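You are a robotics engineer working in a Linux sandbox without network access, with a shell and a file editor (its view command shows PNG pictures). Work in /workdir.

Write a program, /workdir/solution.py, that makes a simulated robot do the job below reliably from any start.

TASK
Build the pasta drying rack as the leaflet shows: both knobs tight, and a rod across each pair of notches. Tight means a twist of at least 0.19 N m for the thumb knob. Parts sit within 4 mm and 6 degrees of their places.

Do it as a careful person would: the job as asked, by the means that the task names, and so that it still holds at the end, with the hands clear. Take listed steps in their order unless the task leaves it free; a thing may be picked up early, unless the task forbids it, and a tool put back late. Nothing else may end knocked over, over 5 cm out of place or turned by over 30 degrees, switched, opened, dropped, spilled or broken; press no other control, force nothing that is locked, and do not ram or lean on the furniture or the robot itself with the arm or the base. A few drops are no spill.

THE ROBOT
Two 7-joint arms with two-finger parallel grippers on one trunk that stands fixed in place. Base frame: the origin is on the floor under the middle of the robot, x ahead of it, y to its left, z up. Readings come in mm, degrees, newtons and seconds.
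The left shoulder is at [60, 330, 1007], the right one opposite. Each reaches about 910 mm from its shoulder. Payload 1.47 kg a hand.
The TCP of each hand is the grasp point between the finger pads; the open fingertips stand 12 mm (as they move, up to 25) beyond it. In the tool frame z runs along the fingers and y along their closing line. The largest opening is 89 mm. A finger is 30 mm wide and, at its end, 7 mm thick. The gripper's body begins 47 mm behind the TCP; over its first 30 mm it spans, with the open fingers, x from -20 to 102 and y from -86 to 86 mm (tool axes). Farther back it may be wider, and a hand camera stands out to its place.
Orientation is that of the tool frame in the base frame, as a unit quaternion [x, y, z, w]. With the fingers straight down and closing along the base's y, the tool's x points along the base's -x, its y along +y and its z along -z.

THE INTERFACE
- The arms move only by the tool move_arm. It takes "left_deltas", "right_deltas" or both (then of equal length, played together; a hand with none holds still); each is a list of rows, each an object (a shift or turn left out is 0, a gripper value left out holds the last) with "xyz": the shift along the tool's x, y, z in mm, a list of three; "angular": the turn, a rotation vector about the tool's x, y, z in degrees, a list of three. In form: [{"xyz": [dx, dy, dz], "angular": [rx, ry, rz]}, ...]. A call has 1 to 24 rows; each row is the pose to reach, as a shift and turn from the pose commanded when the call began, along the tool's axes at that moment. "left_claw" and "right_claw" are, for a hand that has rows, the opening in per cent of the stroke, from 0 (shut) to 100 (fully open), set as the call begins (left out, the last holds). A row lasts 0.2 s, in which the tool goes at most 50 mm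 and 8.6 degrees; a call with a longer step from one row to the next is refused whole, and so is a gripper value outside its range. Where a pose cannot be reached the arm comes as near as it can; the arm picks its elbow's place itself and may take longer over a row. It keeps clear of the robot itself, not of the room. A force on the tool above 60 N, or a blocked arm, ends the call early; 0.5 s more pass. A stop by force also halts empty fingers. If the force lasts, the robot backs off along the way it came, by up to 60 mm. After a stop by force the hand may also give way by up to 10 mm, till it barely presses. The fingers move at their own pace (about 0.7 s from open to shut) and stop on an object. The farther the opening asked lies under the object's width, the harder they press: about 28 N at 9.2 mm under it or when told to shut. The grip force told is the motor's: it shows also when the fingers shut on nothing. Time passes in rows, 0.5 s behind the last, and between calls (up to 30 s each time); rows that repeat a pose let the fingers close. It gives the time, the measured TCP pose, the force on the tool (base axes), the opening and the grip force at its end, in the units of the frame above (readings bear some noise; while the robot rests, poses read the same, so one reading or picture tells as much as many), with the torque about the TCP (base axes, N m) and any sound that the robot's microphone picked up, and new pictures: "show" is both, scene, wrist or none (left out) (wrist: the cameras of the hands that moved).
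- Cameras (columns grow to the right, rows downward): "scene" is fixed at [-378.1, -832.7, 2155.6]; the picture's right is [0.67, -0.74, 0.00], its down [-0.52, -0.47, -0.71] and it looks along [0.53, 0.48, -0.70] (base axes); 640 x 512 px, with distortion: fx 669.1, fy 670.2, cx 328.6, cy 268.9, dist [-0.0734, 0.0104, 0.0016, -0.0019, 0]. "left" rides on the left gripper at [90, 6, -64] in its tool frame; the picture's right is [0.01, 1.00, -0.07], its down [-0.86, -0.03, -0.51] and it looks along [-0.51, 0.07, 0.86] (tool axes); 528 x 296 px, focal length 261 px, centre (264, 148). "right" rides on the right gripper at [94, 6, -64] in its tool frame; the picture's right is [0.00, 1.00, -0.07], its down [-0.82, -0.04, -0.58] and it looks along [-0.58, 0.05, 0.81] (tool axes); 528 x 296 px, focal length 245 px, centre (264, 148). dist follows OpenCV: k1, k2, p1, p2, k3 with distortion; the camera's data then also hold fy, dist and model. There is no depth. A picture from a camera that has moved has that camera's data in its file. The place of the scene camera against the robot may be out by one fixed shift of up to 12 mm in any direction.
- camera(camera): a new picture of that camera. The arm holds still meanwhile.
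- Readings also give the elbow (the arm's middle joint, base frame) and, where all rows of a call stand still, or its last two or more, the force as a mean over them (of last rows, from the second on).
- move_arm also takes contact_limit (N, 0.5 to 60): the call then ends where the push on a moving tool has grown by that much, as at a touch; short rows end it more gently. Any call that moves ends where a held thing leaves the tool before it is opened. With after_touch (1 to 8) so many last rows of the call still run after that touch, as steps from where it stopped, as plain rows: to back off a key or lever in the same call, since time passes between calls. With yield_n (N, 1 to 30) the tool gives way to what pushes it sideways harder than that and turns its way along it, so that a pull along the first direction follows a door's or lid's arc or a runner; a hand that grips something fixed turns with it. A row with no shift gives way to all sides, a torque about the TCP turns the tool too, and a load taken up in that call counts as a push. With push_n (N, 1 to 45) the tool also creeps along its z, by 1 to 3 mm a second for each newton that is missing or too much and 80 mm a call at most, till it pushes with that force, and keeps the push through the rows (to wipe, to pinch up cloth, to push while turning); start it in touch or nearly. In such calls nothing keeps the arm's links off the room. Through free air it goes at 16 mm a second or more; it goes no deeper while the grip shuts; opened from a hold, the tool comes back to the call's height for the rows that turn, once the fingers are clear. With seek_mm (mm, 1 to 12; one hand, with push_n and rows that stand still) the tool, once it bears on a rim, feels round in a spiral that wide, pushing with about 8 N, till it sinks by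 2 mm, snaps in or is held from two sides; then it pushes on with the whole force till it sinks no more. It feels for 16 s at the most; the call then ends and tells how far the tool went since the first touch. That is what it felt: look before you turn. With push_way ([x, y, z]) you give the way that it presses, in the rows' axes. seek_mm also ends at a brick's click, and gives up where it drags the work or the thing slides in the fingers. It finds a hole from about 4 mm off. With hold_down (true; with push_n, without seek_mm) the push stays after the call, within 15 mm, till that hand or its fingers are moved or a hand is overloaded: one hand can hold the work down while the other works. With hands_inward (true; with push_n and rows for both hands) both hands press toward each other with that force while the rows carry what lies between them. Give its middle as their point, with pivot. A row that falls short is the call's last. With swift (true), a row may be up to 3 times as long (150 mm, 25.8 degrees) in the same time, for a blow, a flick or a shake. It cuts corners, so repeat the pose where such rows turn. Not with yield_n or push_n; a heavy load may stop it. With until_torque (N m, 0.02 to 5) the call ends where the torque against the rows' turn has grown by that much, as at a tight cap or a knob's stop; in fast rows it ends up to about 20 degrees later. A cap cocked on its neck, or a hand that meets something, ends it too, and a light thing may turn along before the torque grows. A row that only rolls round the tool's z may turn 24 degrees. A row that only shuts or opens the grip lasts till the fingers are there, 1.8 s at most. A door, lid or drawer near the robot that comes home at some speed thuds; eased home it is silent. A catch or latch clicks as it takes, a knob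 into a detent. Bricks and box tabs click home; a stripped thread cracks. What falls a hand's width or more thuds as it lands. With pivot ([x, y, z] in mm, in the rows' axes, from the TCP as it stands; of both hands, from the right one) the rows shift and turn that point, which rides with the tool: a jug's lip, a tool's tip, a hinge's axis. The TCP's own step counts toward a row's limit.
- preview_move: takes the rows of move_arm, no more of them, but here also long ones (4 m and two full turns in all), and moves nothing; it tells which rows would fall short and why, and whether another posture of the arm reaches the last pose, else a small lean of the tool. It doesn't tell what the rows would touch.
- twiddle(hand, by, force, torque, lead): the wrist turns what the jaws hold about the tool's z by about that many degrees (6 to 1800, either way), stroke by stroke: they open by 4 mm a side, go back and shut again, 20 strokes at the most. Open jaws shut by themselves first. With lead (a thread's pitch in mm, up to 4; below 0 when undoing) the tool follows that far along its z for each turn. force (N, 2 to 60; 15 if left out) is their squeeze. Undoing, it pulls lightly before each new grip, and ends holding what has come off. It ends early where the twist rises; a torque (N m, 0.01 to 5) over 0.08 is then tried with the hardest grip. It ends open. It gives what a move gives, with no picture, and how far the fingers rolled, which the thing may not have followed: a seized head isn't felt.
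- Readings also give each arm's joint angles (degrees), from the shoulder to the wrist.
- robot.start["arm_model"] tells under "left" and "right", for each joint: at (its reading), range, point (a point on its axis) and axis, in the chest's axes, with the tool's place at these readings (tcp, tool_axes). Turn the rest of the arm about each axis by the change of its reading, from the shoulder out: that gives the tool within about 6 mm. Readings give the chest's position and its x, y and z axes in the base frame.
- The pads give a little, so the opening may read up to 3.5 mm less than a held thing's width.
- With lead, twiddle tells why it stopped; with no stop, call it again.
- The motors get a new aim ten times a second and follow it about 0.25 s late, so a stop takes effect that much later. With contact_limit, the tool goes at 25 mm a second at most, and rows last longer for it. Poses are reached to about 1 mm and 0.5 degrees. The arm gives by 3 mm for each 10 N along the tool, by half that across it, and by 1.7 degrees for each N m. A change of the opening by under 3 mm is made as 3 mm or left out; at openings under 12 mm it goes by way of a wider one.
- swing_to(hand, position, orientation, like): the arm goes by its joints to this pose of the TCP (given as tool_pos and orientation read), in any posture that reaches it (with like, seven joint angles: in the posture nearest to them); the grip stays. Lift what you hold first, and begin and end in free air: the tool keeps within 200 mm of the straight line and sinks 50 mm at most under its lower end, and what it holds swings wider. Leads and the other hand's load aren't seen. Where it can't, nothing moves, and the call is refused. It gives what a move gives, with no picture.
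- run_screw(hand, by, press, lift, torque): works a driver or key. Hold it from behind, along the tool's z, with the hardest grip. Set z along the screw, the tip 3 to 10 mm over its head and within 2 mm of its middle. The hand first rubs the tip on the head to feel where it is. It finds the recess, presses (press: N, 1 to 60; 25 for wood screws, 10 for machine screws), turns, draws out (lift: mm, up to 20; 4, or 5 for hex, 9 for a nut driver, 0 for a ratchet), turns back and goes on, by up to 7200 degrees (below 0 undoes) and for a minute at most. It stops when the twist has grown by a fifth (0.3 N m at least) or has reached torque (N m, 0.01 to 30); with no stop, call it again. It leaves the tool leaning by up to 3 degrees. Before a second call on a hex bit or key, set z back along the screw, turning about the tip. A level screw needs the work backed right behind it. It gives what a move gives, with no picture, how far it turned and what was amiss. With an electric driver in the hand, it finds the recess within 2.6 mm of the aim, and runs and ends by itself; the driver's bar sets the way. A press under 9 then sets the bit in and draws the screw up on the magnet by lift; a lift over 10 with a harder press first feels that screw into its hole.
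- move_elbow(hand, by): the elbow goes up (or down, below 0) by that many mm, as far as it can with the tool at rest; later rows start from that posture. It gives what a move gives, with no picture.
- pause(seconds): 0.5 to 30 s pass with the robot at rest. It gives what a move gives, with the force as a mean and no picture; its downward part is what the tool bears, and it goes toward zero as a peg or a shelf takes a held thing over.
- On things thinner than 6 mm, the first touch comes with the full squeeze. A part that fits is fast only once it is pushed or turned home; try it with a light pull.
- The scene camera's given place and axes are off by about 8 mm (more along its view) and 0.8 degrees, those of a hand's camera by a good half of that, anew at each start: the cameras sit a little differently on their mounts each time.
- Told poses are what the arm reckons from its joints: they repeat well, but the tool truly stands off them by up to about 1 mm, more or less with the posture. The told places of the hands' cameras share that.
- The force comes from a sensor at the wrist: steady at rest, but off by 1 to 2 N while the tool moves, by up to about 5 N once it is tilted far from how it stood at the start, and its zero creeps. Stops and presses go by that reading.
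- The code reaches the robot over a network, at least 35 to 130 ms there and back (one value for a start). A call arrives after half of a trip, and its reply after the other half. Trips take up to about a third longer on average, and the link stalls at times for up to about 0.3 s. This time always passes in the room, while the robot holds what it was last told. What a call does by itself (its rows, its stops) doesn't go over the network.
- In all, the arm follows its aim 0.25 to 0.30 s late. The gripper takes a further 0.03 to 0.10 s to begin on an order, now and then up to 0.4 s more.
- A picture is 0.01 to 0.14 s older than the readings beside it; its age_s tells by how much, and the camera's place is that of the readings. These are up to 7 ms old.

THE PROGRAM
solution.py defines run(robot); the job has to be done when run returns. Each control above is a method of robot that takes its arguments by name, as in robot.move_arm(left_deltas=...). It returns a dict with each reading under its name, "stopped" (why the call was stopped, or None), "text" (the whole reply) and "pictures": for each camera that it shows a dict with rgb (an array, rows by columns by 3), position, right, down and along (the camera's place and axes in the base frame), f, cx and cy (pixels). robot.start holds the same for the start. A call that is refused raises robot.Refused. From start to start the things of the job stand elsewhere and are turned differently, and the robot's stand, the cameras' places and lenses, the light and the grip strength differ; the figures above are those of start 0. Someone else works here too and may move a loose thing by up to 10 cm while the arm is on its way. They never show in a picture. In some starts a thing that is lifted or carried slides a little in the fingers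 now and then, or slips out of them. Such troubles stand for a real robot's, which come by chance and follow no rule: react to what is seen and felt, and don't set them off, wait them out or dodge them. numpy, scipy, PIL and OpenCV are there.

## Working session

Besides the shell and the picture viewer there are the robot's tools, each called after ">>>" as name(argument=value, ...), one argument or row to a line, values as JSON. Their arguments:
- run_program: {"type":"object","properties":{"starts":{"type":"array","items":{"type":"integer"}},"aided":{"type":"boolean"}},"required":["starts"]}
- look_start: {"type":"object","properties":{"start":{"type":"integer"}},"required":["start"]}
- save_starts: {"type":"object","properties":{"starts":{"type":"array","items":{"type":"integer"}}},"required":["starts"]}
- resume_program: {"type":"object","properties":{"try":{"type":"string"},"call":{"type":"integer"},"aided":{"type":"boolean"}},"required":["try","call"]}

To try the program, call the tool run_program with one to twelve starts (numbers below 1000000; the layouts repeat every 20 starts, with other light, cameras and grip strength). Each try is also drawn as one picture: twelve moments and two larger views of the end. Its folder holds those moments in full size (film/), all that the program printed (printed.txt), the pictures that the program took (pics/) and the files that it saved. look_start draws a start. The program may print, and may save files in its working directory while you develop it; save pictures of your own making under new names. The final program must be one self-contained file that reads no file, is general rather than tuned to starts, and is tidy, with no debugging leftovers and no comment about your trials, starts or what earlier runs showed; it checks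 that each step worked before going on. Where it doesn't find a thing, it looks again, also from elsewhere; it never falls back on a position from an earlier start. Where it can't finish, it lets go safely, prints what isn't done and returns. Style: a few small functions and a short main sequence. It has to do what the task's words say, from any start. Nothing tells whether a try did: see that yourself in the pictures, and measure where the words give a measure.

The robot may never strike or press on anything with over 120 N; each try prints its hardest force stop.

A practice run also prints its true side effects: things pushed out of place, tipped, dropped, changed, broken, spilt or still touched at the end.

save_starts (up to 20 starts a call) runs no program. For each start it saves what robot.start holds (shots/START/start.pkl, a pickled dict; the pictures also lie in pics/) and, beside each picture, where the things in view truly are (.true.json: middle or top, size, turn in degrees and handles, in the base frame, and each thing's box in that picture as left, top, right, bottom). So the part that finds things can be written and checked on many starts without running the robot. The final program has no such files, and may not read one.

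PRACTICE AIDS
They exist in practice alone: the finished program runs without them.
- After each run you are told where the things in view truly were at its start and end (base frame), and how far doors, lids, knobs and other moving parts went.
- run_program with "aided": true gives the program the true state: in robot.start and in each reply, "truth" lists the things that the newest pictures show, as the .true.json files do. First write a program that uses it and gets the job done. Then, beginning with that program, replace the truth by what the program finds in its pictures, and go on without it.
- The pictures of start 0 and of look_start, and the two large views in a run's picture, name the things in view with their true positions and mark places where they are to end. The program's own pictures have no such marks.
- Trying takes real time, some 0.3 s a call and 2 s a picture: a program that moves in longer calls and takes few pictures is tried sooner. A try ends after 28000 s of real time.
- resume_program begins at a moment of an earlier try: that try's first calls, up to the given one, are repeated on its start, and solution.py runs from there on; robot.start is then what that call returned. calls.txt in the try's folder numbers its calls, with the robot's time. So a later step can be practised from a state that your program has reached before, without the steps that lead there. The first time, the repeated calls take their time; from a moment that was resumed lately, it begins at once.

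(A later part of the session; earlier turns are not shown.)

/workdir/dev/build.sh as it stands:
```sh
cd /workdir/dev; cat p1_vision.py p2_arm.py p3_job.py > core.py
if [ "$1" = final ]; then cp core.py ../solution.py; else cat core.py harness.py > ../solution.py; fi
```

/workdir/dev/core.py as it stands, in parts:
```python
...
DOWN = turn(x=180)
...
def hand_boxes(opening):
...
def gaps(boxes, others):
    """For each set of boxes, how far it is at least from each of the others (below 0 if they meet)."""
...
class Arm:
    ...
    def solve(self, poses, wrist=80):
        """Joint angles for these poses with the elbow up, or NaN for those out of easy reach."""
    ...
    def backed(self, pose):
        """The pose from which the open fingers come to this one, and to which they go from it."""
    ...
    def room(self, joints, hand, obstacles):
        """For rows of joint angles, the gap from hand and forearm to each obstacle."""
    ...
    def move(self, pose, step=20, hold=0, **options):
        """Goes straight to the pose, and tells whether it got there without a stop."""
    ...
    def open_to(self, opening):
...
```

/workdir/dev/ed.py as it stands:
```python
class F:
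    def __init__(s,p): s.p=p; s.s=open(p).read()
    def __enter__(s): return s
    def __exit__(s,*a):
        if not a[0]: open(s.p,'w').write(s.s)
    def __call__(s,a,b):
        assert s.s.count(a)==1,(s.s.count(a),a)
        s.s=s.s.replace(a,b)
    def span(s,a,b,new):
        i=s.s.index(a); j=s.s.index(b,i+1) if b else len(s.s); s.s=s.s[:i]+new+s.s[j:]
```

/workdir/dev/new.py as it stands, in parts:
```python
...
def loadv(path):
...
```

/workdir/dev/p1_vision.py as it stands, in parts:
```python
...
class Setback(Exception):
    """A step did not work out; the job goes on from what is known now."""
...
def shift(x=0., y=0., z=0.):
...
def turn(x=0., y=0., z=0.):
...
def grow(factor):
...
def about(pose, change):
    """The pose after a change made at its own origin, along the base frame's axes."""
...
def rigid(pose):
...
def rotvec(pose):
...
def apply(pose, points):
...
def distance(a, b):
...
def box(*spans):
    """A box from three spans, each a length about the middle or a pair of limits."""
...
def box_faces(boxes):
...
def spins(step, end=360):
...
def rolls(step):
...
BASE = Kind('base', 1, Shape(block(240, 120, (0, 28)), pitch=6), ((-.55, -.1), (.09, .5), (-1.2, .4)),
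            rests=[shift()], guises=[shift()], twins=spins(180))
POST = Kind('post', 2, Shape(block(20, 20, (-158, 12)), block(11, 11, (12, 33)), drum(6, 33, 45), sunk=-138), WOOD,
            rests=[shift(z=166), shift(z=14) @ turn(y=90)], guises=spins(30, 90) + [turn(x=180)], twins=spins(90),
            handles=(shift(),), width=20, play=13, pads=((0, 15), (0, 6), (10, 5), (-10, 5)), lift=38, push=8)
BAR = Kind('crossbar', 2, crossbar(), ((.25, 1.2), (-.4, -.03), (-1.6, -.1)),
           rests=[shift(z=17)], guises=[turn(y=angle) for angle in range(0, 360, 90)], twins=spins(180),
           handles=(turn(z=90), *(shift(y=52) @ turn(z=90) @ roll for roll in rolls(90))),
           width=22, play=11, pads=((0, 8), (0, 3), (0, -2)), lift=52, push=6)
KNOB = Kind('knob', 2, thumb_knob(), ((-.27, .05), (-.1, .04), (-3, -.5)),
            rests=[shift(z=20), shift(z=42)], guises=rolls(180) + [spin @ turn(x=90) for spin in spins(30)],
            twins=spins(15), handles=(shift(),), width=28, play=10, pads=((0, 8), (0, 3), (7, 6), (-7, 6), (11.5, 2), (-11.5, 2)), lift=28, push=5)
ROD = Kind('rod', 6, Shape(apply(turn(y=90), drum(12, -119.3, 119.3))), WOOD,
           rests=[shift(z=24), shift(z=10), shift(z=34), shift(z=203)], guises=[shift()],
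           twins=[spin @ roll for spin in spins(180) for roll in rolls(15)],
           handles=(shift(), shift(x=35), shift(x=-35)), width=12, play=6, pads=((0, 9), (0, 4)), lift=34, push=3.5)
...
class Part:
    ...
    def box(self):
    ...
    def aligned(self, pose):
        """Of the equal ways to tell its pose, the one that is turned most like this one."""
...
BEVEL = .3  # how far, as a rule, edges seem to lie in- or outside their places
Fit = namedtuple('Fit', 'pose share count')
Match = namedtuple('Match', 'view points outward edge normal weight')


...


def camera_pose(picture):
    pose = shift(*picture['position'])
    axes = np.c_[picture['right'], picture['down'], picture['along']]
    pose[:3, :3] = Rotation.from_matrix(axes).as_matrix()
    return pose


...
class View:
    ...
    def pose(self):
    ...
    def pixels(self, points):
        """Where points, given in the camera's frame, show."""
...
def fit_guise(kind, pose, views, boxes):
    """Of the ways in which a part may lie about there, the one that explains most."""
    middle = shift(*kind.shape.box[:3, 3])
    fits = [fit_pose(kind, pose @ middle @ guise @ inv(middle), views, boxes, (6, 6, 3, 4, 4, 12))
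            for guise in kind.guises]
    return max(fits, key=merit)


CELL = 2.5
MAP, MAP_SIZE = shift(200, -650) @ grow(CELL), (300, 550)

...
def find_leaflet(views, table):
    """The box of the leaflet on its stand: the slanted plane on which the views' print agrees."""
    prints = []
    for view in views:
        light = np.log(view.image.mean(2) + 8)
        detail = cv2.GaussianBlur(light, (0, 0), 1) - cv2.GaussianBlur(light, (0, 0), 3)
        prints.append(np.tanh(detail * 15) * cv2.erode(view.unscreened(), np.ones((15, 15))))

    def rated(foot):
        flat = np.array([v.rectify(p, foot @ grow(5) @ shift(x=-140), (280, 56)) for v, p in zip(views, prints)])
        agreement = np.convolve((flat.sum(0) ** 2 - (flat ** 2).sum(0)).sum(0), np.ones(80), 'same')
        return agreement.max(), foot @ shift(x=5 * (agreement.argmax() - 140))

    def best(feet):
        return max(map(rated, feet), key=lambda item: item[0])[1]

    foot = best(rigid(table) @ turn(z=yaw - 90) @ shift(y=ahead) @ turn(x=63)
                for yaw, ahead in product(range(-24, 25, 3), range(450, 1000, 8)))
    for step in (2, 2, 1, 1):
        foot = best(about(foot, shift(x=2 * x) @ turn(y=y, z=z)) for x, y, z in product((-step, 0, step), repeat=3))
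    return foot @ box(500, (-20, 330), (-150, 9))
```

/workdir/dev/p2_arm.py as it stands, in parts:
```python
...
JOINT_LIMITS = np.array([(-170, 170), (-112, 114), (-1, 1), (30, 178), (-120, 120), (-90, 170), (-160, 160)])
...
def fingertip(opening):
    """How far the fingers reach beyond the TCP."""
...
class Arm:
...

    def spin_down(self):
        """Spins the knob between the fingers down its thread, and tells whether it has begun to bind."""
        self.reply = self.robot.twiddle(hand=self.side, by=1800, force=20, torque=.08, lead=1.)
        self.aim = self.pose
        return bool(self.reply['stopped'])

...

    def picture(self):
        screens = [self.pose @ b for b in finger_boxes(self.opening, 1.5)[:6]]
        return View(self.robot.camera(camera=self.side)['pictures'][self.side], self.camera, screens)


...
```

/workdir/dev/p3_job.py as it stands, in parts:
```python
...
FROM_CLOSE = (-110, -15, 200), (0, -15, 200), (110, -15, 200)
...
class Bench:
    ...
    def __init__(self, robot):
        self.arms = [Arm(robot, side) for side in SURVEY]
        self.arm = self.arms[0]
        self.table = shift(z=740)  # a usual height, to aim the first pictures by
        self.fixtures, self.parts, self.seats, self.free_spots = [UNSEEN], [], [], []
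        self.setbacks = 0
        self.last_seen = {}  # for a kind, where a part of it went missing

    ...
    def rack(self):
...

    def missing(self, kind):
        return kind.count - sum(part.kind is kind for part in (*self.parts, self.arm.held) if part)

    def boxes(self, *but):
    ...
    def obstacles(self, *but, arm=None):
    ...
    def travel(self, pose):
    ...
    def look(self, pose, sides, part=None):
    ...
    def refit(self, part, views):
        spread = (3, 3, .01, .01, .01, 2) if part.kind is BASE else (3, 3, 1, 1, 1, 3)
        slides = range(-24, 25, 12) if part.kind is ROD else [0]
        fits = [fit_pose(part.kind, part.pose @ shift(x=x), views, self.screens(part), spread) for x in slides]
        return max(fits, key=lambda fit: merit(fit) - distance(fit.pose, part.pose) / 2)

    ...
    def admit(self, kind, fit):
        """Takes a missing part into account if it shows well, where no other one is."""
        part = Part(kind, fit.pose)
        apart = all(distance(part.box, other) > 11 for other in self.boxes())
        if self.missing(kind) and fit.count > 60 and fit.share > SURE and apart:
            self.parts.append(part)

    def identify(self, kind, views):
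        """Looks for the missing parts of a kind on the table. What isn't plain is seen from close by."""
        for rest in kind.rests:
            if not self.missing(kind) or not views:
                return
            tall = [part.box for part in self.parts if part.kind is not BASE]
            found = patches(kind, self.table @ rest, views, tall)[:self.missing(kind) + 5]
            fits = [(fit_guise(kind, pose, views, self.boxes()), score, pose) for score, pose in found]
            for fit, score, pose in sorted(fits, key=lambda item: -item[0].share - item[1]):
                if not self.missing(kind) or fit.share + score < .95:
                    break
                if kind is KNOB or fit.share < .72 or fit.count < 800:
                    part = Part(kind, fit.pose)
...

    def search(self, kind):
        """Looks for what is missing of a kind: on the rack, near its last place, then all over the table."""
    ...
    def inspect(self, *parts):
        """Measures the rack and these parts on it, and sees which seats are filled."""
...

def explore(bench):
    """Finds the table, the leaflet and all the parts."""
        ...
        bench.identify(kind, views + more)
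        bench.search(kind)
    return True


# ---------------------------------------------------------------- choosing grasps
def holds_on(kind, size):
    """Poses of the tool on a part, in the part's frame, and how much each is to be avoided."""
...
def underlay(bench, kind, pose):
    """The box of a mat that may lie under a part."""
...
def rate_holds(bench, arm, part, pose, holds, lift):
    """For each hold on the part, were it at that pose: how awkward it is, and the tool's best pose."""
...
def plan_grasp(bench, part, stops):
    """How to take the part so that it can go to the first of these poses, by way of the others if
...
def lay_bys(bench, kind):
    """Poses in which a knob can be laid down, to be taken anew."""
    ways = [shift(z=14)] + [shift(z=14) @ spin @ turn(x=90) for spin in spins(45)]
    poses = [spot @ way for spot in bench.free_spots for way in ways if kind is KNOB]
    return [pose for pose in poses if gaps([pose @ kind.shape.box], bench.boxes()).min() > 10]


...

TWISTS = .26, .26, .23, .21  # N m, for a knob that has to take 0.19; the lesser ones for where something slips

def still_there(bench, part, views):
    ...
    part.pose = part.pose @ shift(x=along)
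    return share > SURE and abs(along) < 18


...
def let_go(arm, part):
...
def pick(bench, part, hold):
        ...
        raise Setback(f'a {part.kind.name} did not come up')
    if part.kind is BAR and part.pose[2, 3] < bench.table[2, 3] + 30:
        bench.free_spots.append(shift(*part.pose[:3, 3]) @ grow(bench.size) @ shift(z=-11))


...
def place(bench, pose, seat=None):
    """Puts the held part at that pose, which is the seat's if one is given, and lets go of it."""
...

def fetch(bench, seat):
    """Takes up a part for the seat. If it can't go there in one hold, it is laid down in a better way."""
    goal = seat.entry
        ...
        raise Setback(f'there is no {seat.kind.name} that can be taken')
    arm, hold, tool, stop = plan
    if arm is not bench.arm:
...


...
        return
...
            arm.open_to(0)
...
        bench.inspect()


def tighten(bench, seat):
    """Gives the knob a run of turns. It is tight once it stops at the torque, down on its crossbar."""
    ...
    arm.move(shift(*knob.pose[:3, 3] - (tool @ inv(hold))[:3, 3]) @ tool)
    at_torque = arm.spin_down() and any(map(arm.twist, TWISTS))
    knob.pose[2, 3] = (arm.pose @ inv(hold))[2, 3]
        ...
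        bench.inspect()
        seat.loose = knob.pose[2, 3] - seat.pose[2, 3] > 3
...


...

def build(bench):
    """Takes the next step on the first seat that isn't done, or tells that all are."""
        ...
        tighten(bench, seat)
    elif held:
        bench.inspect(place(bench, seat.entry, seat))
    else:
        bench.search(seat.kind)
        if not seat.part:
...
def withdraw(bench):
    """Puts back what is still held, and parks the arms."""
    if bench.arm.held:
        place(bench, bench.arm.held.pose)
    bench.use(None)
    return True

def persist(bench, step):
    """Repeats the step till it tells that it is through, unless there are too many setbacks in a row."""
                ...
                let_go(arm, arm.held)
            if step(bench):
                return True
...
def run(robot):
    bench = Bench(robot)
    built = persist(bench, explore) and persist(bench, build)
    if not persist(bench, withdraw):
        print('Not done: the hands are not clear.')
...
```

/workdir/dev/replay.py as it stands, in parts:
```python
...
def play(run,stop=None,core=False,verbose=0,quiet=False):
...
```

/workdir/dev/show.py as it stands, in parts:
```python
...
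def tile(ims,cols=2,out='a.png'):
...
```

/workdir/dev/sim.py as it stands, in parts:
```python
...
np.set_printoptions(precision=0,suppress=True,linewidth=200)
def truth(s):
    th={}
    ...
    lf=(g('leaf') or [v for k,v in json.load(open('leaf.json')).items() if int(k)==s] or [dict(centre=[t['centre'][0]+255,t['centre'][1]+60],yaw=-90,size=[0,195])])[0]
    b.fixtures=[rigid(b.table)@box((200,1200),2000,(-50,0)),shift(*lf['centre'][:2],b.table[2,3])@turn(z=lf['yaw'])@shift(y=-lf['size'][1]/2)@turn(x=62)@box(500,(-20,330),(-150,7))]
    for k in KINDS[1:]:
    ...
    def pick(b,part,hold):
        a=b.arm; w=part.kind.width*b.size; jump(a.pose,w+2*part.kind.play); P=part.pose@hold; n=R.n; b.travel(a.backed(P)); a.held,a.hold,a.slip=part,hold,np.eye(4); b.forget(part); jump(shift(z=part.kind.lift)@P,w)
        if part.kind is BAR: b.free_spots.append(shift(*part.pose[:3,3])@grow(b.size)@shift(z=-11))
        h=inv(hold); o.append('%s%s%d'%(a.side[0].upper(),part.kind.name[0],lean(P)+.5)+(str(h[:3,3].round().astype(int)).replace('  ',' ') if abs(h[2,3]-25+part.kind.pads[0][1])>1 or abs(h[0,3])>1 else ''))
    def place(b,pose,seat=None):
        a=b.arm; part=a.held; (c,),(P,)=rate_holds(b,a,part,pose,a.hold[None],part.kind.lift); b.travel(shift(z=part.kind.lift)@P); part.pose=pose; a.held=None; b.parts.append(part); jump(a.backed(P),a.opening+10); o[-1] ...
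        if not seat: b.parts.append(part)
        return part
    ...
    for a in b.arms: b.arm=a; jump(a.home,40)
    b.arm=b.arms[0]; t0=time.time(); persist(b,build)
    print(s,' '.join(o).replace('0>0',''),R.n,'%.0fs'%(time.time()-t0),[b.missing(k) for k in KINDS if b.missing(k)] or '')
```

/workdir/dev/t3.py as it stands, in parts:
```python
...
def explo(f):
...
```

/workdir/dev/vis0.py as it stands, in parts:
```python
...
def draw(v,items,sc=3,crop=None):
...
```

View /workdir/dev/a.png

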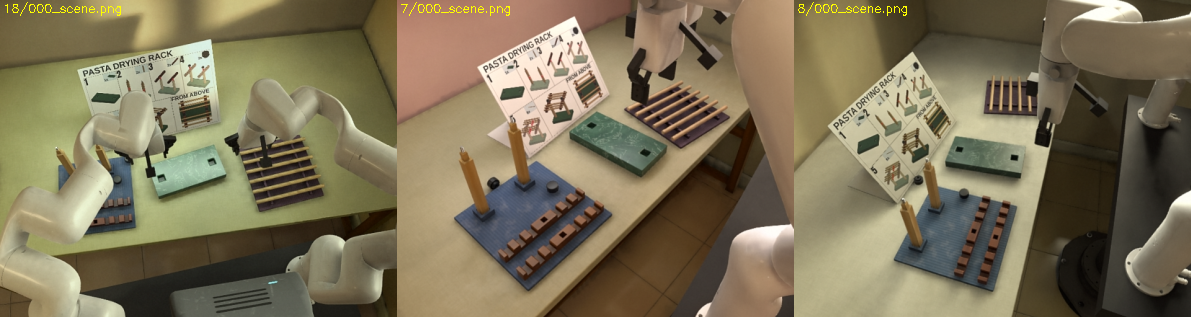

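```bash
cd /workdir/dev && cat > e1.py <<'E'
from ed import F
with F('p1_vision.py') as r:
    r("shift(120, -700) @ grow(CELL), (340, 580)","shift(200, -650) @ grow(CELL), (300, 550)")
with F('p3_job.py') as r:
    r("fit.share + score < .85","fit.share + score < .95")
    r('''                    part = Part(kind, pose)
                    fit = fit_guise(kind, pose, self.look(part.box, FROM_CLOSE, part), self.boxes())
''','''                    part = Part(kind, fit.pose)
                    close = self.look(part.box, FROM_CLOSE, part)
                    guesses = pose, shift(*(part.box - pose @ kind.shape.box)[:3, 3]) @ pose
                    fit = max((fit_guise(kind, guess, close, self.boxes()) for guess in guesses), key=merit)
''')
    r("abs(along) < 10","abs(along) < 18")
    r("key=lambda fit: fit.merit - distance","key=lambda fit: merit(fit) - distance")
    r('''def tighten(bench, seat):''','''def square(bench, seat):
    """Squeezes a crossbar square to the base, if its knob has turned it within its play."""
    arm, bar = bench.arm, seat.part
    if abs(rotvec(inv(seat.pose) @ bar.aligned(seat.pose))[2]) < .8:
        return
    holds, hold_costs = holds_on(BAR, bench.size)
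    costs, tools = rate_holds(bench, arm, bar, seat.pose, holds, 0)
    if np.isfinite(costs.min()):
        tool = tools[(costs + hold_costs).argmin()]
        arm.open_to(bar.width + 2 * BAR.play)
        bench.travel(arm.backed(tool))
        if arm.move(tool, step=4, contact_limit=3):
            arm.open_to(0)
        let_go(arm, bar)
        bench.inspect()


def tighten(bench, seat):''')
    r('''        seat.loose = knob.pose[2, 3] - seat.pose[2, 3] > 3
''','''        seat.loose = knob.pose[2, 3] - seat.pose[2, 3] > 3
        square(bench, seat.bearers[0])
''')
with F('p1_vision.py') as r:
    r.span("class Fit(namedtuple","def camera_pose",'''def merit(fit):
    return fit.count * (fit.share - .55)


''')
    r("Match = namedtuple(","Fit = namedtuple('Fit', 'pose share count')\nMatch = namedtuple(")
    r("key=lambda fit: fit.merit)","key=merit)")
E
python e1.py && sh build.sh && cd .. && python dev/summ2.py 8 | cut -c1-400; cd dev; python - <<'E'
from new import *
V,A=loadv('../runs/008_start8')
T=[t for v in V for t in v.truth if 'thumb knob' in t['name'] and t['tilt']>100][0]; L=[t for v in V for t in v.truth if 'leaf' in t['name']][0]; print(T,L)
c=np.array(T['centre']); vs=sorted([v for v in V if (abs(v.pixels(apply(inv(v.pose),[c]))[0]-v.size/2)<v.size/2-30).all()],key=lambda v:norm(v.pose[:3,3]-c))[:4]
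tile([draw(v,[],3,c,(55,50)) for v in vs],4)
E
```

```text
8  base[591,118,753]-170 L247 cros[455,394,758]-85 cros[515,399,758]-85 knob[593,289,757]-143 knob[752,287,749]-164/T180
{'name': 'thumb knob', 'centre': [752.0, 287.0, 749.0], 'size': [29.0, 29.0, 21.0], 'yaw': -164.0, 'tilt': 180, 'foot_top_z': [739.0, 759.0]} {'name': 'pasta rack leaflet', 'centre': [862.0, 181.0, 870.0], 'size': [414.0, 190.0, 261.0], 'yaw': -90.0, 'tilt': 0, 'foot_top_z': [739.0, 1000.0]}
```

View /workdir/dev/a.png

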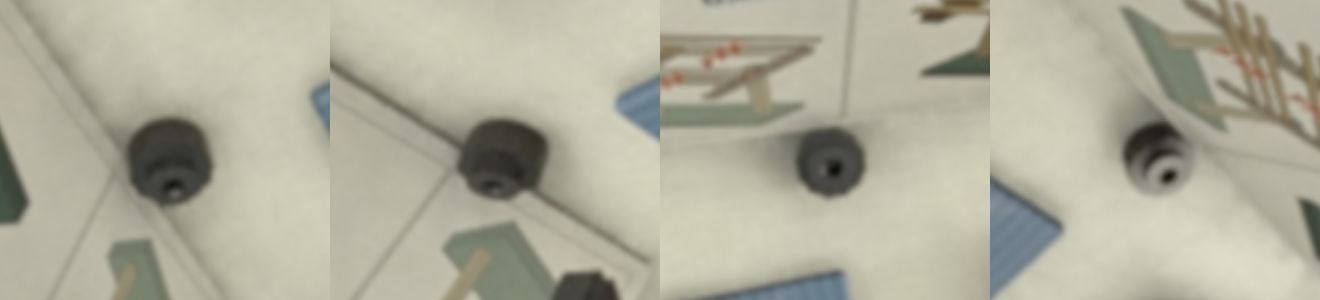

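```bash
cd /workdir/dev && cat > e1.py <<'E'
from ed import F
with F('p2_arm.py') as r:
    r.span("    def spin_down(self):","    def picture(self):",'''    def screw(self, torques):
        """Spins the knob between the fingers down its thread. Once it binds, it gets short, quick twists,
        which hardly turn the rack along. Tells whether one of them came to its torque."""
        self.reply = self.robot.twiddle(hand=self.side, by=1800, force=20, torque=.08, lead=1.)
        self.aim, opening = self.pose, self.opening
        if not self.reply['stopped']:
            return False
        self.move(self.aim @ turn(z=-90))
        for torque in torques:
            self.open_to(0)
            if not self.move(self.aim @ turn(z=17), until_torque=torque):
                self.aim = self.pose
                return 'torque' in self.reply['stopped']
            self.open_to(opening)
        return False

''')
with F('p3_job.py') as r:
    r("arm.spin_down() and any(map(arm.twist, TWISTS))","arm.screw(TWISTS)")
    r(".26, .26, .23, .21",".26, .26, .24, .22, .21")
    r("ways = [shift(z=14)] + [","ways = [shift(z=14), shift(z=7) @ turn(x=180)] + [")
E
python e1.py && sh build.sh && sed 's/^    def jump.*/    raise SystemExit\n&/' sim.py > t4.py && cat > t5.py <<'E'
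import sys; sys.argv=['',8]
try: exec(open('t4.py').read())
except SystemExit: pass
k=[p for p in b.parts if p.kind is KNOB and p.pose[2,2]<0][0]
b.free_spots=[shift(*p.pose[:3,3])@grow(b.size)@shift(z=-11) for p in b.parts if p.kind is BAR]
print([p.pose[:3,3] for p in b.parts if p.kind is POST], b.fixtures[1][:3,3])
b.parts=[p for p in b.parts if p.kind in(BASE,ROD)]+[k]
for s in b.seats[1:5]: s.part=Part(s.kind,s.pose); b.parts.append(s.part)
H,C=holds_on(KNOB,b.size)
def name(h):
    t=inv(rigid(h))[:3,3]; return '%d/%.0f/%.0f'%(round(np.degrees(np.arctan2(h[0,2],-h[2,2]))),t[0],fingertip(28*b.size)-t[2]*b.size)
for lim in (160,172):
  JOINT_LIMITS[6]=-lim,lim
  for P in [k.pose]+lay_bys(b,KNOB)[:5]*(lim==160):
    c,t=rate_holds(b,b.arms[0],k,P,H,28); print(lim,P[:3,3],P[:3,2],[name(h) for h,x in zip(H,c) if np.isfinite(x) and (P is k.pose or abs(inv(h)[0,3])<1)])
E
python t5.py | tr -d "',"
```

```text
[array([639. 482. 910.]) array([650. 359. 910.])] [903. 181. 842.]
160 [752. 287. 745.] [ 0.  0. -1.] []
160 [455. 394. 761.] [0. 0. 1.] [-30/0/3 -15/0/8 -15/0/3 0/0/8 0/0/3 15/-0/8 15/-0/3 30/-0/3 45/0/3]
160 [455. 394. 754.] [ 0. -0. -1.] [-180/-0/3]
160 [455. 394. 761.] [ 0. -1.  0.] [-120/-0/3 -105/-0/8 -105/-0/3 -90/0/8 -90/-0/3 -75/-0/8 -75/-0/3 60/-0/3 75/0/8 75/0/3 90/-0/8 90/0/3 105/0/8 105/0/3 120/0/3 135/0/3]
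160 [455. 394. 761.] [ 1. -1.  0.] [-120/-0/3 -105/-0/8 -105/-0/3 -90/0/8 -90/-0/3 -75/-0/8 -75/-0/3 -60/0/3 60/-0/3 75/0/8 75/0/3 90/-0/8 90/0/3 105/0/8 105/0/3 120/0/3 135/0/3]
160 [455. 394. 761.] [ 1. -0.  0.] [-105/-0/3 -90/-0/3 -75/-0/3 60/-0/3 75/0/8 75/0/3 90/-0/8 90/0/3 105/0/3 120/0/3 135/0/3]
172 [752. 287. 745.] [ 0.  0. -1.] []
```

```bash
cd /workdir/dev && cat > e1.py <<'E'
from ed import F
with F('p1_vision.py') as r:
    r('''twins=spins(15), handles=(shift(),), width=28, play=10, pads=((0, 8), (0, 3), (7, 6), (-7, 6), (11.5, 2), (-11.5, 2)), lift=28, push=5)''',
      '''twins=spins(15), handles=(shift(), shift(z=-3)), width=28, play=10,
            pads=((0, 8), (0, 3), (7, 6), (-7, 6), (10, 3), (-10, 3)), lift=28, push=5)''')
with F('p3_job.py') as r:
    r("[shift(z=14) @ spin @ turn(x=90)","[shift(z=22) @ spin @ turn(x=90)")
E
python e1.py && sh build.sh && sed -i 's/\[:5\]\*(lim==160)/[:0]/' t5.py && python t5.py | tr -d "'," ; sed -i 's/turn(x=62)@box(500,(-20,330),(-150,7))/turn(x=63)@box(500,(-20,330),(-150,3))/' sim.py; sed 's/^    def jump.*/    raise SystemExit\n&/' sim.py > t4.py; python t5.py | tr -d "',"; python sim.py 8; cat > t6.py <<'E'
from t3 import *
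for f in sorted(glob.glob('cache/01[12]*')):
    table,vs,V=explo(f); n=next(j for j,v in enumerate(vs) if v.hand=='right')-3
    B=find_leaflet(vs[:n],table); L=[t for v in V for t in v.truth if 'leaf' in t['name']][0]
    P=shift(*L['centre'][:2],L['foot_top_z'][0])@turn(z=L['yaw']); w,d,h=L['size']
    pts=apply(P,[[-w/2,-d/2,0],[w/2,-d/2,0],[-w/2,-d/2+h/np.tan(np.radians(62)),h],[w/2,-d/2+h/np.tan(np.radians(62)),h]])
    print(f[-11:-4],(-box_faces([B])[0][2]@np.c_[pts,np.ones(4)].T).round(),end=';')
E
python t6.py
```

```text
[array([639. 482. 910.]) array([650. 359. 910.])] [903. 181. 842.]
160 [752. 287. 745.] [ 0.  0. -1.] []
172 [752. 287. 745.] [ 0.  0. -1.] []
[array([639. 482. 910.]) array([650. 359. 910.])] [903. 181. 844.]
160 [752. 287. 745.] [ 0.  0. -1.] []
172 [752. 287. 745.] [ 0.  0. -1.] [-180/-10/-0]
Setback: there is no knob that can be taken.
Setback: there is no knob that can be taken.
Setback: there is no knob that can be taken.
Setback: there is no knob that can be taken.
Setback: there is no knob that can be taken.
Setback: there is no knob that can be taken.
Setback: there is no knob that can be taken.
8 Lp Lp Lc Lc Lk15>15 tlr 42 202s 
start18 [13. 12. -4. -4.];_start2 [ 9. 15. -1.  5.];_start3 [12. 13.  1.  2.];_start9 [11. 12.  1.  2.];start20 [12. 12.  1.  1.];start27 [11. 11.  1.  1.];start38 [12. 11.  0. -0.];start41 [13.  8.  4. -1.];start53 [12. 12.  1.  1.];_start9 [13. 14. -2. -2.];
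```

```bash
cd /workdir/dev && cat > e1.py <<'E'
from ed import F
with F('p1_vision.py') as r:
    r("@ turn(x=63)","@ turn(x=60)")
    r("(-150, 9))","(-150, 3))")
with F('p3_job.py') as r:
    r("[shift(z=14), shift(z=7) @ turn(x=180)]","[shift(z=14)]")
    r('''    if part.kind is BAR and part.pose[2, 3] < bench.table[2, 3] + 30:
        bench.free_spots.append(shift(*part.pose[:3, 3]) @ grow(bench.size) @ shift(z=-11))
''','')
    r('''        bench.search(kind)
    return True
''','''        bench.search(kind)
    bench.spots = mat_spots(bench)
    return True
''')
    r("self.seats, self.free_spots =","self.seats, self.spots =")
    r("bench.free_spots for","bench.spots for")
    r('''    def missing(self, kind):''','''    def spares(self, kind):
        return [part for part in self.parts if part.kind is kind and part not in self.rack]

    def missing(self, kind):''')
    r('''def explore(bench):''','''def mat_spots(bench):
    """Places on the mat of the posts and crossbars, halfway between them."""
    pairs = sorted(product(bench.spares(POST), bench.spares(BAR)), key=lambda p: distance(p[0].pose, p[1].pose))
    return [shift(*(post.pose + bar.pose)[:2, 3] / 2, bar.pose[2, 3]) @ grow(bench.size) @ shift(z=-11)
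            for post, bar in pairs[:2]]


def explore(bench):''')
    r.span("def fetch(bench, seat):","    arm, hold, tool, stop = plan",'''def fetch(bench, kind, goal):
    """Takes up a part that is to go to that pose. If it can't in one hold, it is laid down in a better way."""
    spares = sorted(bench.spares(kind), key=lambda part: (
        distance(part.pose, goal) > 40, round(part.aligned(goal)[2, 2]), distance(part.pose, goal)))
    for part, stops in product(spares, ([goal], [goal, *lay_bys(bench, kind)])):
        if plan := plan_grasp(bench, part, stops):
            break
    else:
        raise Setback(f'there is no {kind.name} that can be taken')
''')
    r("            fetch(bench, seat)\n","            fetch(bench, seat.kind, seat.entry)\n")
    r('''def build(bench):''','''def prepare(bench):
    """Lays a knob that is upside down on its side, before the rack is in the way. Tells whether there is none."""
    bench.search(KNOB)
    if all(knob.pose[2, 2] > -.5 for knob in bench.spares(KNOB)):
        return True
    fetch(bench, KNOB, bench.rack[0].pose @ shift(z=216))
    return False


def build(bench):''')
    r('''    built = persist(bench, explore) and persist(bench, build)
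''','''    built = all(persist(bench, step) for step in (explore, prepare, build))
''')
with F('sim.py') as r:
    r("turn(x=63)@box(500,(-20,330),(-150,3))","turn(x=60)@box(500,(-20,330),(-150,PAD))")
    r("def truth(s):","import os; PAD=float(os.environ.get('PAD',6))\ndef truth(s):")
    r("        if part.kind is BAR: b.free_spots.append(shift(*part.pose[:3,3])@grow(b.size)@shift(z=-11))\n","")
    r("persist(b,build)","b.spots=mat_spots(b); prepare(b); persist(b,build)")
    r("        if not seat: b.parts.append(part)","        if not seat: b.parts.append(part); part.pose=shift(z=-8*(pose[2,2]<.5))@pose")
E
python e1.py && sh build.sh && (timeout 300 python sim.py 8 2>&1 | tail -3 | uniq & PAD=8 timeout 300 python sim.py 8 2>&1 | tail -3|uniq; wait)
```

```text
Setback: there is no knob that can be taken.
8 Lk Lp Lp Lc Lc Lk tlr 46 158s 
Setback: there is no knob that can be taken.
8 Lk Lp Lp Lc Lc Lk tlr 46 160s 
```

```bash
cd /workdir/dev && cat > e1.py <<'E'
from ed import F
with F('p3_job.py') as r:
    r('''def fetch(bench, kind, goal):
    """Takes up a part that is to go to that pose. If it can't in one hold, it is laid down in a better way."""
    spares = sorted(bench.spares(kind), key''','''def fetch(bench, kind, spares, goal):
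    """Takes up one of the parts for that pose. If it can't go there in one hold, it is laid down in a better way."""
    spares = sorted(spares, key''')
    r("fetch(bench, seat.kind, seat.entry)","fetch(bench, seat.kind, bench.spares(seat.kind), seat.entry)")
    r('''    if all(knob.pose[2, 2] > -.5 for knob in bench.spares(KNOB)):
        return True
    fetch(bench, KNOB, bench.rack[0].pose @ shift(z=216))
    return False
''','''    upturned = [knob for knob in bench.spares(KNOB) if knob.pose[2, 2] < -.5]
    if upturned and not bench.arm.held:
        fetch(bench, KNOB, upturned, bench.rack[0].pose @ shift(z=216))
    return not upturned
''')
E
python e1.py && sh build.sh && sed 's/^    def jump.*/    raise SystemExit\n&/' sim.py > t4.py && cat > t5.py <<'E'
import sys; sys.argv=['',8]
try: exec(open('t4.py').read())
except SystemExit: pass
k=[p for p in b.parts if p.kind is KNOB and p.pose[2,2]<0][0]; b.spots=mat_spots(b); a=b.arms[0]
hand=hand_boxes(k.width+10); obs=b.obstacles(k)+[underlay(b,KNOB,k.pose)]
np.set_printoptions(precision=1)
for pitch in (150,135,120):
  for aside,depth in ((10,3),(7,3),(12,2)):
    h=shift(z=-3)@grow(1/b.size)@DOWN@turn(y=pitch)@shift(aside,0,depth-fingertip(k.width))
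    T=k.pose@KNOB.twins@h; T=T[T[:,0,2].argmax()]
    g=np.array([gaps((T@x)[None,None],obs)[0] for x in hand])
    print(pitch,aside,depth,'camup',T[2,0].round(1),'table',g[:,0].min().round(1),g[:,0].argmin(),'leaf',g[:,1].min().round(1),g[:,1].argmin(),'other',g[:,2:-1].min().round(1),g[:,2:-1].min(0).argmin()+2,'back',gaps((T@shift(z=-70)@hand)[None],obs).min().round(1),a.solve([T])[0].round())
E
python t5.py
```

```text
150 10 3 camup -0.5 table -5.8 0 leaf 6.7 0 other -14.3 15 back -6.6 [nan nan nan nan nan nan nan]
150 7 3 camup -0.5 table -4.3 0 leaf 5.2 0 other -11.3 15 back -6.3 [nan nan nan nan nan nan nan]
150 12 2 camup -0.5 table -5.9 0 leaf 8.6 0 other -16.3 15 back -6.6 [nan nan nan nan nan nan nan]
135 10 3 camup -0.7 table -34.4 10 leaf 7.8 0 other -24.2 15 back -6.6 [nan nan nan nan nan nan nan]
135 7 3 camup -0.7 table -32.3 10 leaf 7.1 0 other -24.2 15 back -6.6 [nan nan nan nan nan nan nan]
135 12 2 camup -0.7 table -35.1 10 leaf 9.3 0 other -25.2 15 back -6.6 [nan nan nan nan nan nan nan]
120 10 3 camup -0.9 table -69.3 10 leaf 9.2 0 other -7.3 3 back -34.3 [nan nan nan nan nan nan nan]
120 7 3 camup -0.9 table -66.7 10 leaf 9.2 0 other -5.5 6 back -31.7 [nan nan nan nan nan nan nan]
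120 12 2 camup -0.9 table -70.5 10 leaf 10.2 0 other -9.3 3 back -35.5 [nan nan nan nan nan nan nan]
```

```bash
cd /workdir/dev && sed -i 's/for pitch in (150,135,120)/for pitch in (-150,-135,-120)/' t5.py && python t5.py
```

```text
-150 10 3 camup 0.5 table 4.2 0 leaf -3.3 0 other 6.9 6 back -3.4 [nan nan nan nan nan nan nan]
-150 7 3 camup 0.5 table 2.7 0 leaf -1.8 0 other 6.9 6 back -5.3 [nan nan nan nan nan nan nan]
-150 12 2 camup 0.5 table 6.1 0 leaf -3.4 0 other 6.9 6 back -2.2 [nan nan nan nan nan nan nan]
-135 10 3 camup 0.7 table 3.4 0 leaf 2.7 0 other 6.9 6 back -6.6 [  7.  46.   0. 110.  13. -21.  -8.]
-135 7 3 camup 0.7 table 1.3 0 leaf 3.4 0 other 6.9 6 back -6.6 [  7.  46.   0. 110.  13. -22.  -7.]
-135 12 2 camup 0.7 table 5.5 0 leaf 3.1 0 other 6.9 6 back -6.6 [  7.  46.   0. 110.  13. -21.  -8.]
-120 10 3 camup 0.9 table 3.0 0 leaf 9.2 1 other -3.2 3 back -6.6 [  6.  54.   0. 111.   7. -46.  -2.]
-120 7 3 camup 0.9 table 0.4 0 leaf 9.2 0 other -3.2 3 back -6.6 [  6.  54.   0. 112.   7. -46.  -2.]
-120 12 2 camup 0.9 table 5.3 0 leaf 10.2 0 other -3.2 3 back -6.6 [  6.  54.   0. 112.   7. -45.  -2.]
```

```bash
cd /workdir/dev && cat > e1.py <<'E'
from ed import F
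with F('p3_job.py') as r:
    r('''def prepare(bench):
    """Lays a knob that is upside down on its side, before the rack is in the way. Tells whether there is none."""''','''def turn_knobs(bench):
    """Lays a knob that is upside down on its side, while there is most room. Tells whether there is none."""''')
    r('''def build(bench):
    """Takes the next step on the first seat that isn't done, or tells that all are."""
    seat = next((seat for seat in bench.seats if not seat.done), None)
    held = bench.arm.held
''','''def mount(bench, kind):
    """Takes the next step on the first seat of this kind that isn't done, or tells that all are."""
    seat = next((seat for seat in bench.seats if seat.kind is kind and not seat.done), None)
''')
    r("    elif held:\n","    elif bench.arm.held:\n")
    r("bench.search(seat.kind)","bench.search(kind)")
    r("fetch(bench, seat.kind, bench.spares(seat.kind), seat.entry)","fetch(bench, kind, bench.spares(kind), seat.entry)")
    r('''    bench.search(KNOB)
    upturned''','''    put_back(bench)
    bench.search(KNOB)
    upturned''')
    r("if upturned and not bench.arm.held:","if upturned:")
    r('''    """Puts back what is still held, and parks the arms."""
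    if bench.arm.held:
        place(bench, bench.arm.held.pose)
''','''    put_back(bench)
''')
    r('''def fetch(bench, kind''','''def put_back(bench):
    if bench.arm.held:
        place(bench, bench.arm.held.pose)


def fetch(bench, kind''')
    r("def persist(bench, step):","def persist(bench, step, *details):")
    r("if step(bench):","if step(bench, *details):")
    r('''    built = all(persist(bench, step) for step in (explore, prepare, build))
''','''    built = persist(bench, explore) and persist(bench, mount, POST)
    if built:
        persist(bench, turn_knobs)
        built = all(persist(bench, mount, kind) for kind in (BAR, KNOB, ROD))
''')
with F('sim.py') as r:
    r("prepare(b); persist(b,build)","persist(b,mount,POST); turn_knobs(b); [persist(b,mount,k) for k in (BAR,KNOB,ROD)]")
E
python e1.py && sh build.sh && (timeout 300 python sim.py 8 2>&1 | tail -3 | uniq & PAD=8 timeout 300 python sim.py 8 2>&1 | tail -3|uniq; wait)
```

```text
  File "/workdir/dev/core.py", line 1137, in fetch
    raise Setback(f'there is no {kind.name} that can be taken')
core.Setback: there is no knob that can be taken
  File "/workdir/dev/core.py", line 1137, in fetch
    raise Setback(f'there is no {kind.name} that can be taken')
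core.Setback: there is no knob that can be taken
```

```bash
cd /workdir/dev && cat > t5.py <<'E'
import sys; sys.argv=['',8]
try: exec(open('t4.py').read())
except SystemExit: pass
k=[p for p in b.parts if p.kind is KNOB and p.pose[2,2]<0][0]; b.spots=mat_spots(b); a=b.arms[0]
b.parts=[p for p in b.parts if p.kind is not POST]
for s in b.seats[1:3]: s.part=Part(s.kind,s.pose); b.parts.append(s.part)
hand=hand_boxes(k.width+10); obs=b.obstacles(k)+[underlay(b,KNOB,k.pose)]
np.set_printoptions(precision=0)
for pitch in (-135,-120):
    h=shift(z=-3)@grow(1/b.size)@DOWN@turn(y=pitch)@shift(10,0,3-fingertip(k.width))
    print(pitch,[int(min(999,rate_holds(b,a,k,k.pose@turn(z=z),h[None],28)[0][0])) for z in range(0,15,3)],'layby',[int(min(999,rate_holds(b,a,k,P,h[None],28)[0][0])) for P in lay_bys(b,KNOB)])
    for z in (-30,-20,-10,0,10,20):
        T=k.pose@KNOB.twins@h; T=T[T[:,0,2].argmax()]; T=about(T@inv(h),turn(z=z))@h
        g=gaps((T@hand)[None],obs)[0]; g2=gaps((T@shift(z=-70)@hand)[None],obs)[0]; j=a.solve([T]); r=a.room(j,hand,obs)[0]
        print('  ',z,g.min().round(1),g.argmin(),g2.min().round(1),g2.argmin(),r.min().round(1),r.argmin(),j[0])
E
python t5.py
```

```text
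-135 [101, 98, 999, 999, 105] layby [999, 999, 999, 999, 999, 999, 999, 999, 999, 999, 999, 999, 999, 999, 999, 999, 999, 999]
   -30 -6.5 1 41.2 1 -6.5 1 [   2.   44.    0.   96.   95.   19. -116.]
   -20 -4.1 1 40.8 1 -4.1 1 [ -9.  51.   0.  97. -69. -22.  46.]
   -10 -1.1 1 44.1 3 -1.1 1 [ -2.  47.   0. 108. -24. -21.  14.]
   0 2.7 1 38.3 3 2.7 1 [  7.  46.   0. 110.  13. -21.  -8.]
   10 -1.1 1 36.1 3 -1.1 1 [ 15.  49.   0. 101.  55. -21. -35.]
   20 -4.1 1 29.7 15 -4.1 1 [  4.  44.   0.  96. -99.  17. 116.]
-120 [999, 160, 157, 151, 152] layby [999, 81, 999, 999, 999, 73, 75, 62, 90, 999, 85, 95, 999, 999, 999, 73, 69, 76]
   -30 -9.6 3 27.1 3 -9.6 3 [-14.  60.   0.  95. -59. -44.  25.]
   -20 -9.6 3 24.1 13 -9.6 3 [ -8.  56.   0. 106. -35. -44.  12.]
   -10 -9.6 3 22.8 3 -9.6 3 [ -1.  54.   0. 111. -14. -45.   4.]
   0 -3.2 3 24.1 13 -3.2 3 [  6.  54.   0. 111.   7. -46.  -2.]
   10 3.0 0 23.7 4 3.0 0 [ 13.  55.   0. 108.  29. -45.  -9.]
   20 0.2 4 23.7 4 0.2 4 [ 19.  58.   0.  99.  52. -44. -21.]
```

```bash
cd /workdir/dev && cat > e1.py <<'E'
from ed import F
with F('p1_vision.py') as r:
    r("rests=[shift(z=20), shift(z=42)], guises=rolls(180) + [spin @ turn(x=90) for spin in spins(30)],\n            twins=spins(15),",
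      "rests=[shift(z=20), shift(z=42)],\n            guises=rolls(180) + [spin @ turn(x=tilt) for spin in spins(30) for tilt in (90, 58)],\n            twins=spins(10),")
    r("(10, 3), (-10, 3))","(10, 4), (-10, 4))")
with F('p3_job.py') as r:
    r("box(38, 38, (-158, -140))","box(35, 35, (-158, -141))")
with F('sim.py') as r:
    r("box(38,38,(-158,-140))","box(35,35,(-158,-141))")
E
python e1.py && sh build.sh && (timeout 500 python sim.py 8 2>&1 | tail -3 | uniq & timeout 500 python sim.py 0 7 2>&1 | tail -3|uniq; wait)
```

```text
0 Lp30>30 Lp Rc15[ 0 0 22]>15 Lc0[53 0 17]>0 Lk15>15 tl Lk30[ 0 0 22]>30 tr Rr0>15 Rr Rr Rr0>15 Rr Rr0>15 117 26s 
7 Lp Lp Lc Lc Lk11>75 tlr Lk tlr Rr Rr Rr Rr Rr Rr 133 30s 
8 Lp Lp Lk60[-13  0 22]>30* Lc Lc Lk15[-3 0 21]>75 tlr Lk15>15 tl Rr0>30 Rr Rr Rr0>30 Rr Rr0>15 122 57s 
```

>>> run_program(
  starts=[8,28,20,38],
  aided=true,
)

```text
start 8: the program ran to its end; ended at 1198 s after 521 calls; force stops 0; side effects: none; picture: runs/016_start8/film.png
truly, at the start (base frame, mm): green marble base middle [591.0, 118.0, 753.0], turned -170.0 degrees; rack post middle [639.0, 482.0, 852.0], turned 11.0 degrees; notched crossbar middle [455.0, 394.0, 758.0], turned -85.0 degrees; rack post middle [650.0, 359.0, 852.0], turned -85.0 degrees; notched crossbar middle [515.0, 399.0, 758.0], turned -85.0 degrees; drying rod middle [521.0, -283.0, 762.0], turned 18.0 degrees; drying rod middle [556.0, -271.0, 762.0], turned 18.0 degrees; drying rod middle [593.0, -259.0, 762.0], turned -162.0 degrees; drying rod middle [629.0, -247.0, 762.0], turned -162.0 degrees; drying rod middle [665.0, -236.0, 762.0], turned -162.0 degrees; drying rod middle [700.0, -224.0, 762.0], turned -162.0 degrees; thumb knob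 middle [752.0, 287.0, 749.0], turned -164.0 degrees; thumb knob middle [593.0, 289.0, 757.0], turned -143.0 degrees; purple drying mat middle [610.0, -253.0, 749.0], turned -72.0 degrees; blue drying mat middle [558.0, 402.0, 751.0], turned -85.0 degrees
truly, at the end (base frame, mm): green marble base middle [591.0, 118.0, 753.0], turned -170.0 degrees; rack post middle [500.0, 102.0, 854.0], turned 10.0 degrees; notched crossbar middle [499.0, 102.0, 935.0], turned 100.0 degrees; rack post middle [682.0, 134.0, 854.0], turned -78.0 degrees; notched crossbar middle [682.0, 133.0, 935.0], turned 101.0 degrees; drying rod middle [583.0, 154.0, 941.0], turned 100.0 degrees; drying rod middle [609.0, 16.0, 941.0], turned 100.0 degrees; drying rod middle [577.0, 186.0, 941.0], turned 99.0 degrees; drying rod middle [603.0, 49.0, 941.0], turned -80.0 degrees; drying rod middle [597.0, 81.0, 941.0], turned -80.0 degrees; drying rod middle [571.0, 218.0, 941.0], turned 100.0 degrees; thumb knob middle [499.0, 102.0, 957.0], turned -153.0 degrees; thumb knob middle [682.0, 134.0, 957.0], turned 16.0 degrees
The rack is built.

start 28: the program ran to its end; ended at 654 s after 262 calls; force stops 0; side effects: none; picture: runs/016_start28/film.png
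truly, at the start (base frame, mm): green marble base middle [591.0, 118.0, 753.0], turned -170.0 degrees; rack post middle [639.0, 482.0, 852.0], turned 11.0 degrees; notched crossbar middle [455.0, 394.0, 758.0], turned -85.0 degrees; rack post middle [650.0, 359.0, 852.0], turned -85.0 degrees; notched crossbar middle [515.0, 399.0, 758.0], turned -85.0 degrees; drying rod middle [521.0, -283.0, 762.0], turned 18.0 degrees; drying rod middle [556.0, -271.0, 762.0], turned 18.0 degrees; drying rod middle [593.0, -259.0, 762.0], turned -162.0 degrees; drying rod middle [629.0, -247.0, 762.0], turned -162.0 degrees; drying rod middle [665.0, -236.0, 762.0], turned -162.0 degrees; drying rod middle [700.0, -224.0, 762.0], turned -162.0 degrees; thumb knob middle [744.0, 285.0, 749.0], turned -177.0 degrees; thumb knob middle [593.0, 289.0, 757.0], turned -143.0 degrees; purple drying mat middle [610.0, -253.0, 749.0], turned -72.0 degrees; blue drying mat middle [558.0, 402.0, 751.0], turned -85.0 degrees
truly, at the end (base frame, mm): green marble base middle [591.0, 118.0, 753.0], turned -170.0 degrees; rack post middle [500.0, 102.0, 854.0], turned 12.0 degrees; notched crossbar middle [500.0, 102.0, 935.0], turned 101.0 degrees; rack post middle [682.0, 134.0, 854.0], turned -80.0 degrees; notched crossbar middle [683.0, 135.0, 935.0], turned 100.0 degrees; drying rod middle [521.0, -283.0, 762.0], turned 18.0 degrees; drying rod middle [556.0, -271.0, 762.0], turned 18.0 degrees; drying rod middle [593.0, -259.0, 762.0], turned -162.0 degrees; drying rod middle [629.0, -247.0, 762.0], turned -162.0 degrees; drying rod middle [665.0, -236.0, 762.0], turned -162.0 degrees; drying rod middle [700.0, -224.0, 762.0], turned -162.0 degrees; thumb knob middle [744.0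, 285.0, 749.0], turned -177.0 degrees; thumb knob middle [500.0, 102.0, 957.0], turned 39.0 degrees
Setback: there is no knob that can be taken.
Setback: there is no knob that can be taken.
Setback: there is no knob that can be taken.
Setback: there is no knob that can be taken.
Setback: there is no knob that can be taken.
Setback: there is no knob that can be taken.
Setback: there is no knob that can be taken.
Setback: there is no knob that can be taken.
Setback: there is no knob that can be taken.
Setback: there is no knob that can be taken.
Setback: there is no knob that can be taken.
Setback: there is no knob that can be taken.
Setback: there is no knob that can be taken.
Setback: there is no knob that can be taken.
Not done: knob, rod, rod, rod, rod, rod, rod.

start 20: the program ran to its end; ended at 2014 s after 1098 calls; force stops 0; side effects: none; picture: runs/016_start20/film.png
truly, at the start (base frame, mm): green marble base middle [663.0, -67.0, 750.0], turned -91.0 degrees; rack post middle [679.0, 317.0, 847.0], turned -89.0 degrees; notched crossbar middle [497.0, 232.0, 755.0], turned -86.0 degrees; rack post middle [688.0, 195.0, 847.0], turned -86.0 degrees; notched crossbar middle [556.0, 236.0, 755.0], turned -86.0 degrees; drying rod middle [556.0, -364.0, 760.0], turned -177.0 degrees; drying rod middle [595.0, -362.0, 760.0], turned -177.0 degrees; drying rod middle [635.0, -360.0, 760.0], turned -177.0 degrees; drying rod middle [675.0, -358.0, 760.0], turned -177.0 degrees; drying rod middle [713.0, -357.0, 760.0], turned 3.0 degrees; drying rod middle [753.0, -355.0, 760.0], turned 3.0 degrees; thumb knob middle [711.0, 348.0, 754.0], turned 105.0 degrees; thumb knob middle [643.0, 353.0, 754.0], turned 165.0 degrees; blue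 drying mat middle [598.0, 240.0, 748.0], turned -86.0 degrees; purple drying mat middle [654.0, -359.0, 747.0], turned -87.0 degrees
truly, at the end (base frame, mm): green marble base middle [665.0, -66.0, 750.0], turned -97.0 degrees; rack post middle [683.0, 24.0, 849.0], turned -97.0 degrees; notched crossbar middle [688.0, 24.0, 930.0], turned -8.0 degrees; rack post middle [661.0, -158.0, 849.0], turned -7.0 degrees; notched crossbar middle [667.0, -158.0, 930.0], turned 173.0 degrees; drying rod middle [556.0, -364.0, 760.0], turned -177.0 degrees; drying rod middle [595.0, -362.0, 760.0], turned -177.0 degrees; drying rod middle [635.0, -360.0, 760.0], turned -177.0 degrees; drying rod middle [675.0, -358.0, 760.0], turned -177.0 degrees; drying rod middle [713.0, -357.0, 760.0], turned 3.0 degrees; drying rod middle [778.0, -81.0, 927.0], turned -7.0 degrees; thumb knob middle [690.0, 23.0, 951.0], turned -111.0 degrees; thumb knob middle [669.0, -158.0, 951.0], turned 52.0 degrees
Setback: the right arm finds no clear way.
Setback: the right arm finds no clear way.
Setback: a rod does not go in.
Setback: the right arm finds no clear way.
Setback: the right arm finds no clear way.
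Setback: the right arm finds no clear way.
Setback: a rod is no longer where it was.
Not done: rod, rod, rod, rod, rod, rod.

start 38: the program ran to its end; ended at 1258 s after 519 calls; force stops 0; side effects: none; picture: runs/016_start38/film.png
truly, at the start (base frame, mm): green marble base middle [491.0, -37.0, 758.0], turned -83.0 degrees; rack post middle [568.0, 354.0, 856.0], turned -180.0 degrees; notched crossbar middle [373.0, 296.0, 763.0], turned -94.0 degrees; rack post middle [558.0, 231.0, 856.0], turned -94.0 degrees; notched crossbar middle [432.0, 292.0, 763.0], turned -94.0 degrees; drying rod middle [329.0, -362.0, 768.0], turned -178.0 degrees; drying rod middle [367.0, -361.0, 768.0], turned -178.0 degrees; drying rod middle [404.0, -360.0, 768.0], turned -178.0 degrees; drying rod middle [442.0, -359.0, 768.0], turned -178.0 degrees; drying rod middle [479.0, -357.0, 768.0], turned 2.0 degrees; drying rod middle [517.0, -356.0, 768.0], turned 2.0 degrees; thumb knob middle [510.0, 205.0, 762.0], turned -81.0 degrees; thumb knob middle [581.0, 156.0, 762.0], turned -88.0 degrees; blue drying mat middle [475.0, 289.0, 756.0], turned -94.0 degrees; purple drying mat middle [423.0, -359.0, 754.0], turned -88.0 degrees; pasta rack leaflet middle [752.0, 25.0, 884.0], turned -86.0 degrees
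truly, at the end (base frame, mm): green marble base middle [491.0, -37.0, 758.0], turned -83.0 degrees; rack post middle [480.0, 55.0, 858.0], turned -173.0 degrees; notched crossbar middle [480.0, 55.0, 939.0], turned -174.0 degrees; rack post middle [503.0, -128.0, 858.0], turned -172.0 degrees; notched crossbar middle [503.0, -129.0, 939.0], turned -173.0 degrees; drying rod middle [529.0, -34.0, 944.0], turned 7.0 degrees; drying rod middle [390.0, -49.0, 944.0], turned 7.0 degrees; drying rod middle [561.0, -30.0, 944.0], turned 7.0 degrees; drying rod middle [423.0, -45.0, 944.0], turned 7.0 degrees; drying rod middle [455.0, -41.0, 944.0], turned -173.0 degrees; drying rod middle [593.0, -27.0, 944.0], turned -173.0 degrees; thumb knob middle [503.0, -129.0, 961.0], turned 127.0 degrees; thumb knob middle [480.0, 55.0, 961.0], turned 132.0 degrees; purple drying mat middle [423.0, -359.0, 754.0], turned -88.0 degrees
The rack is built.
```

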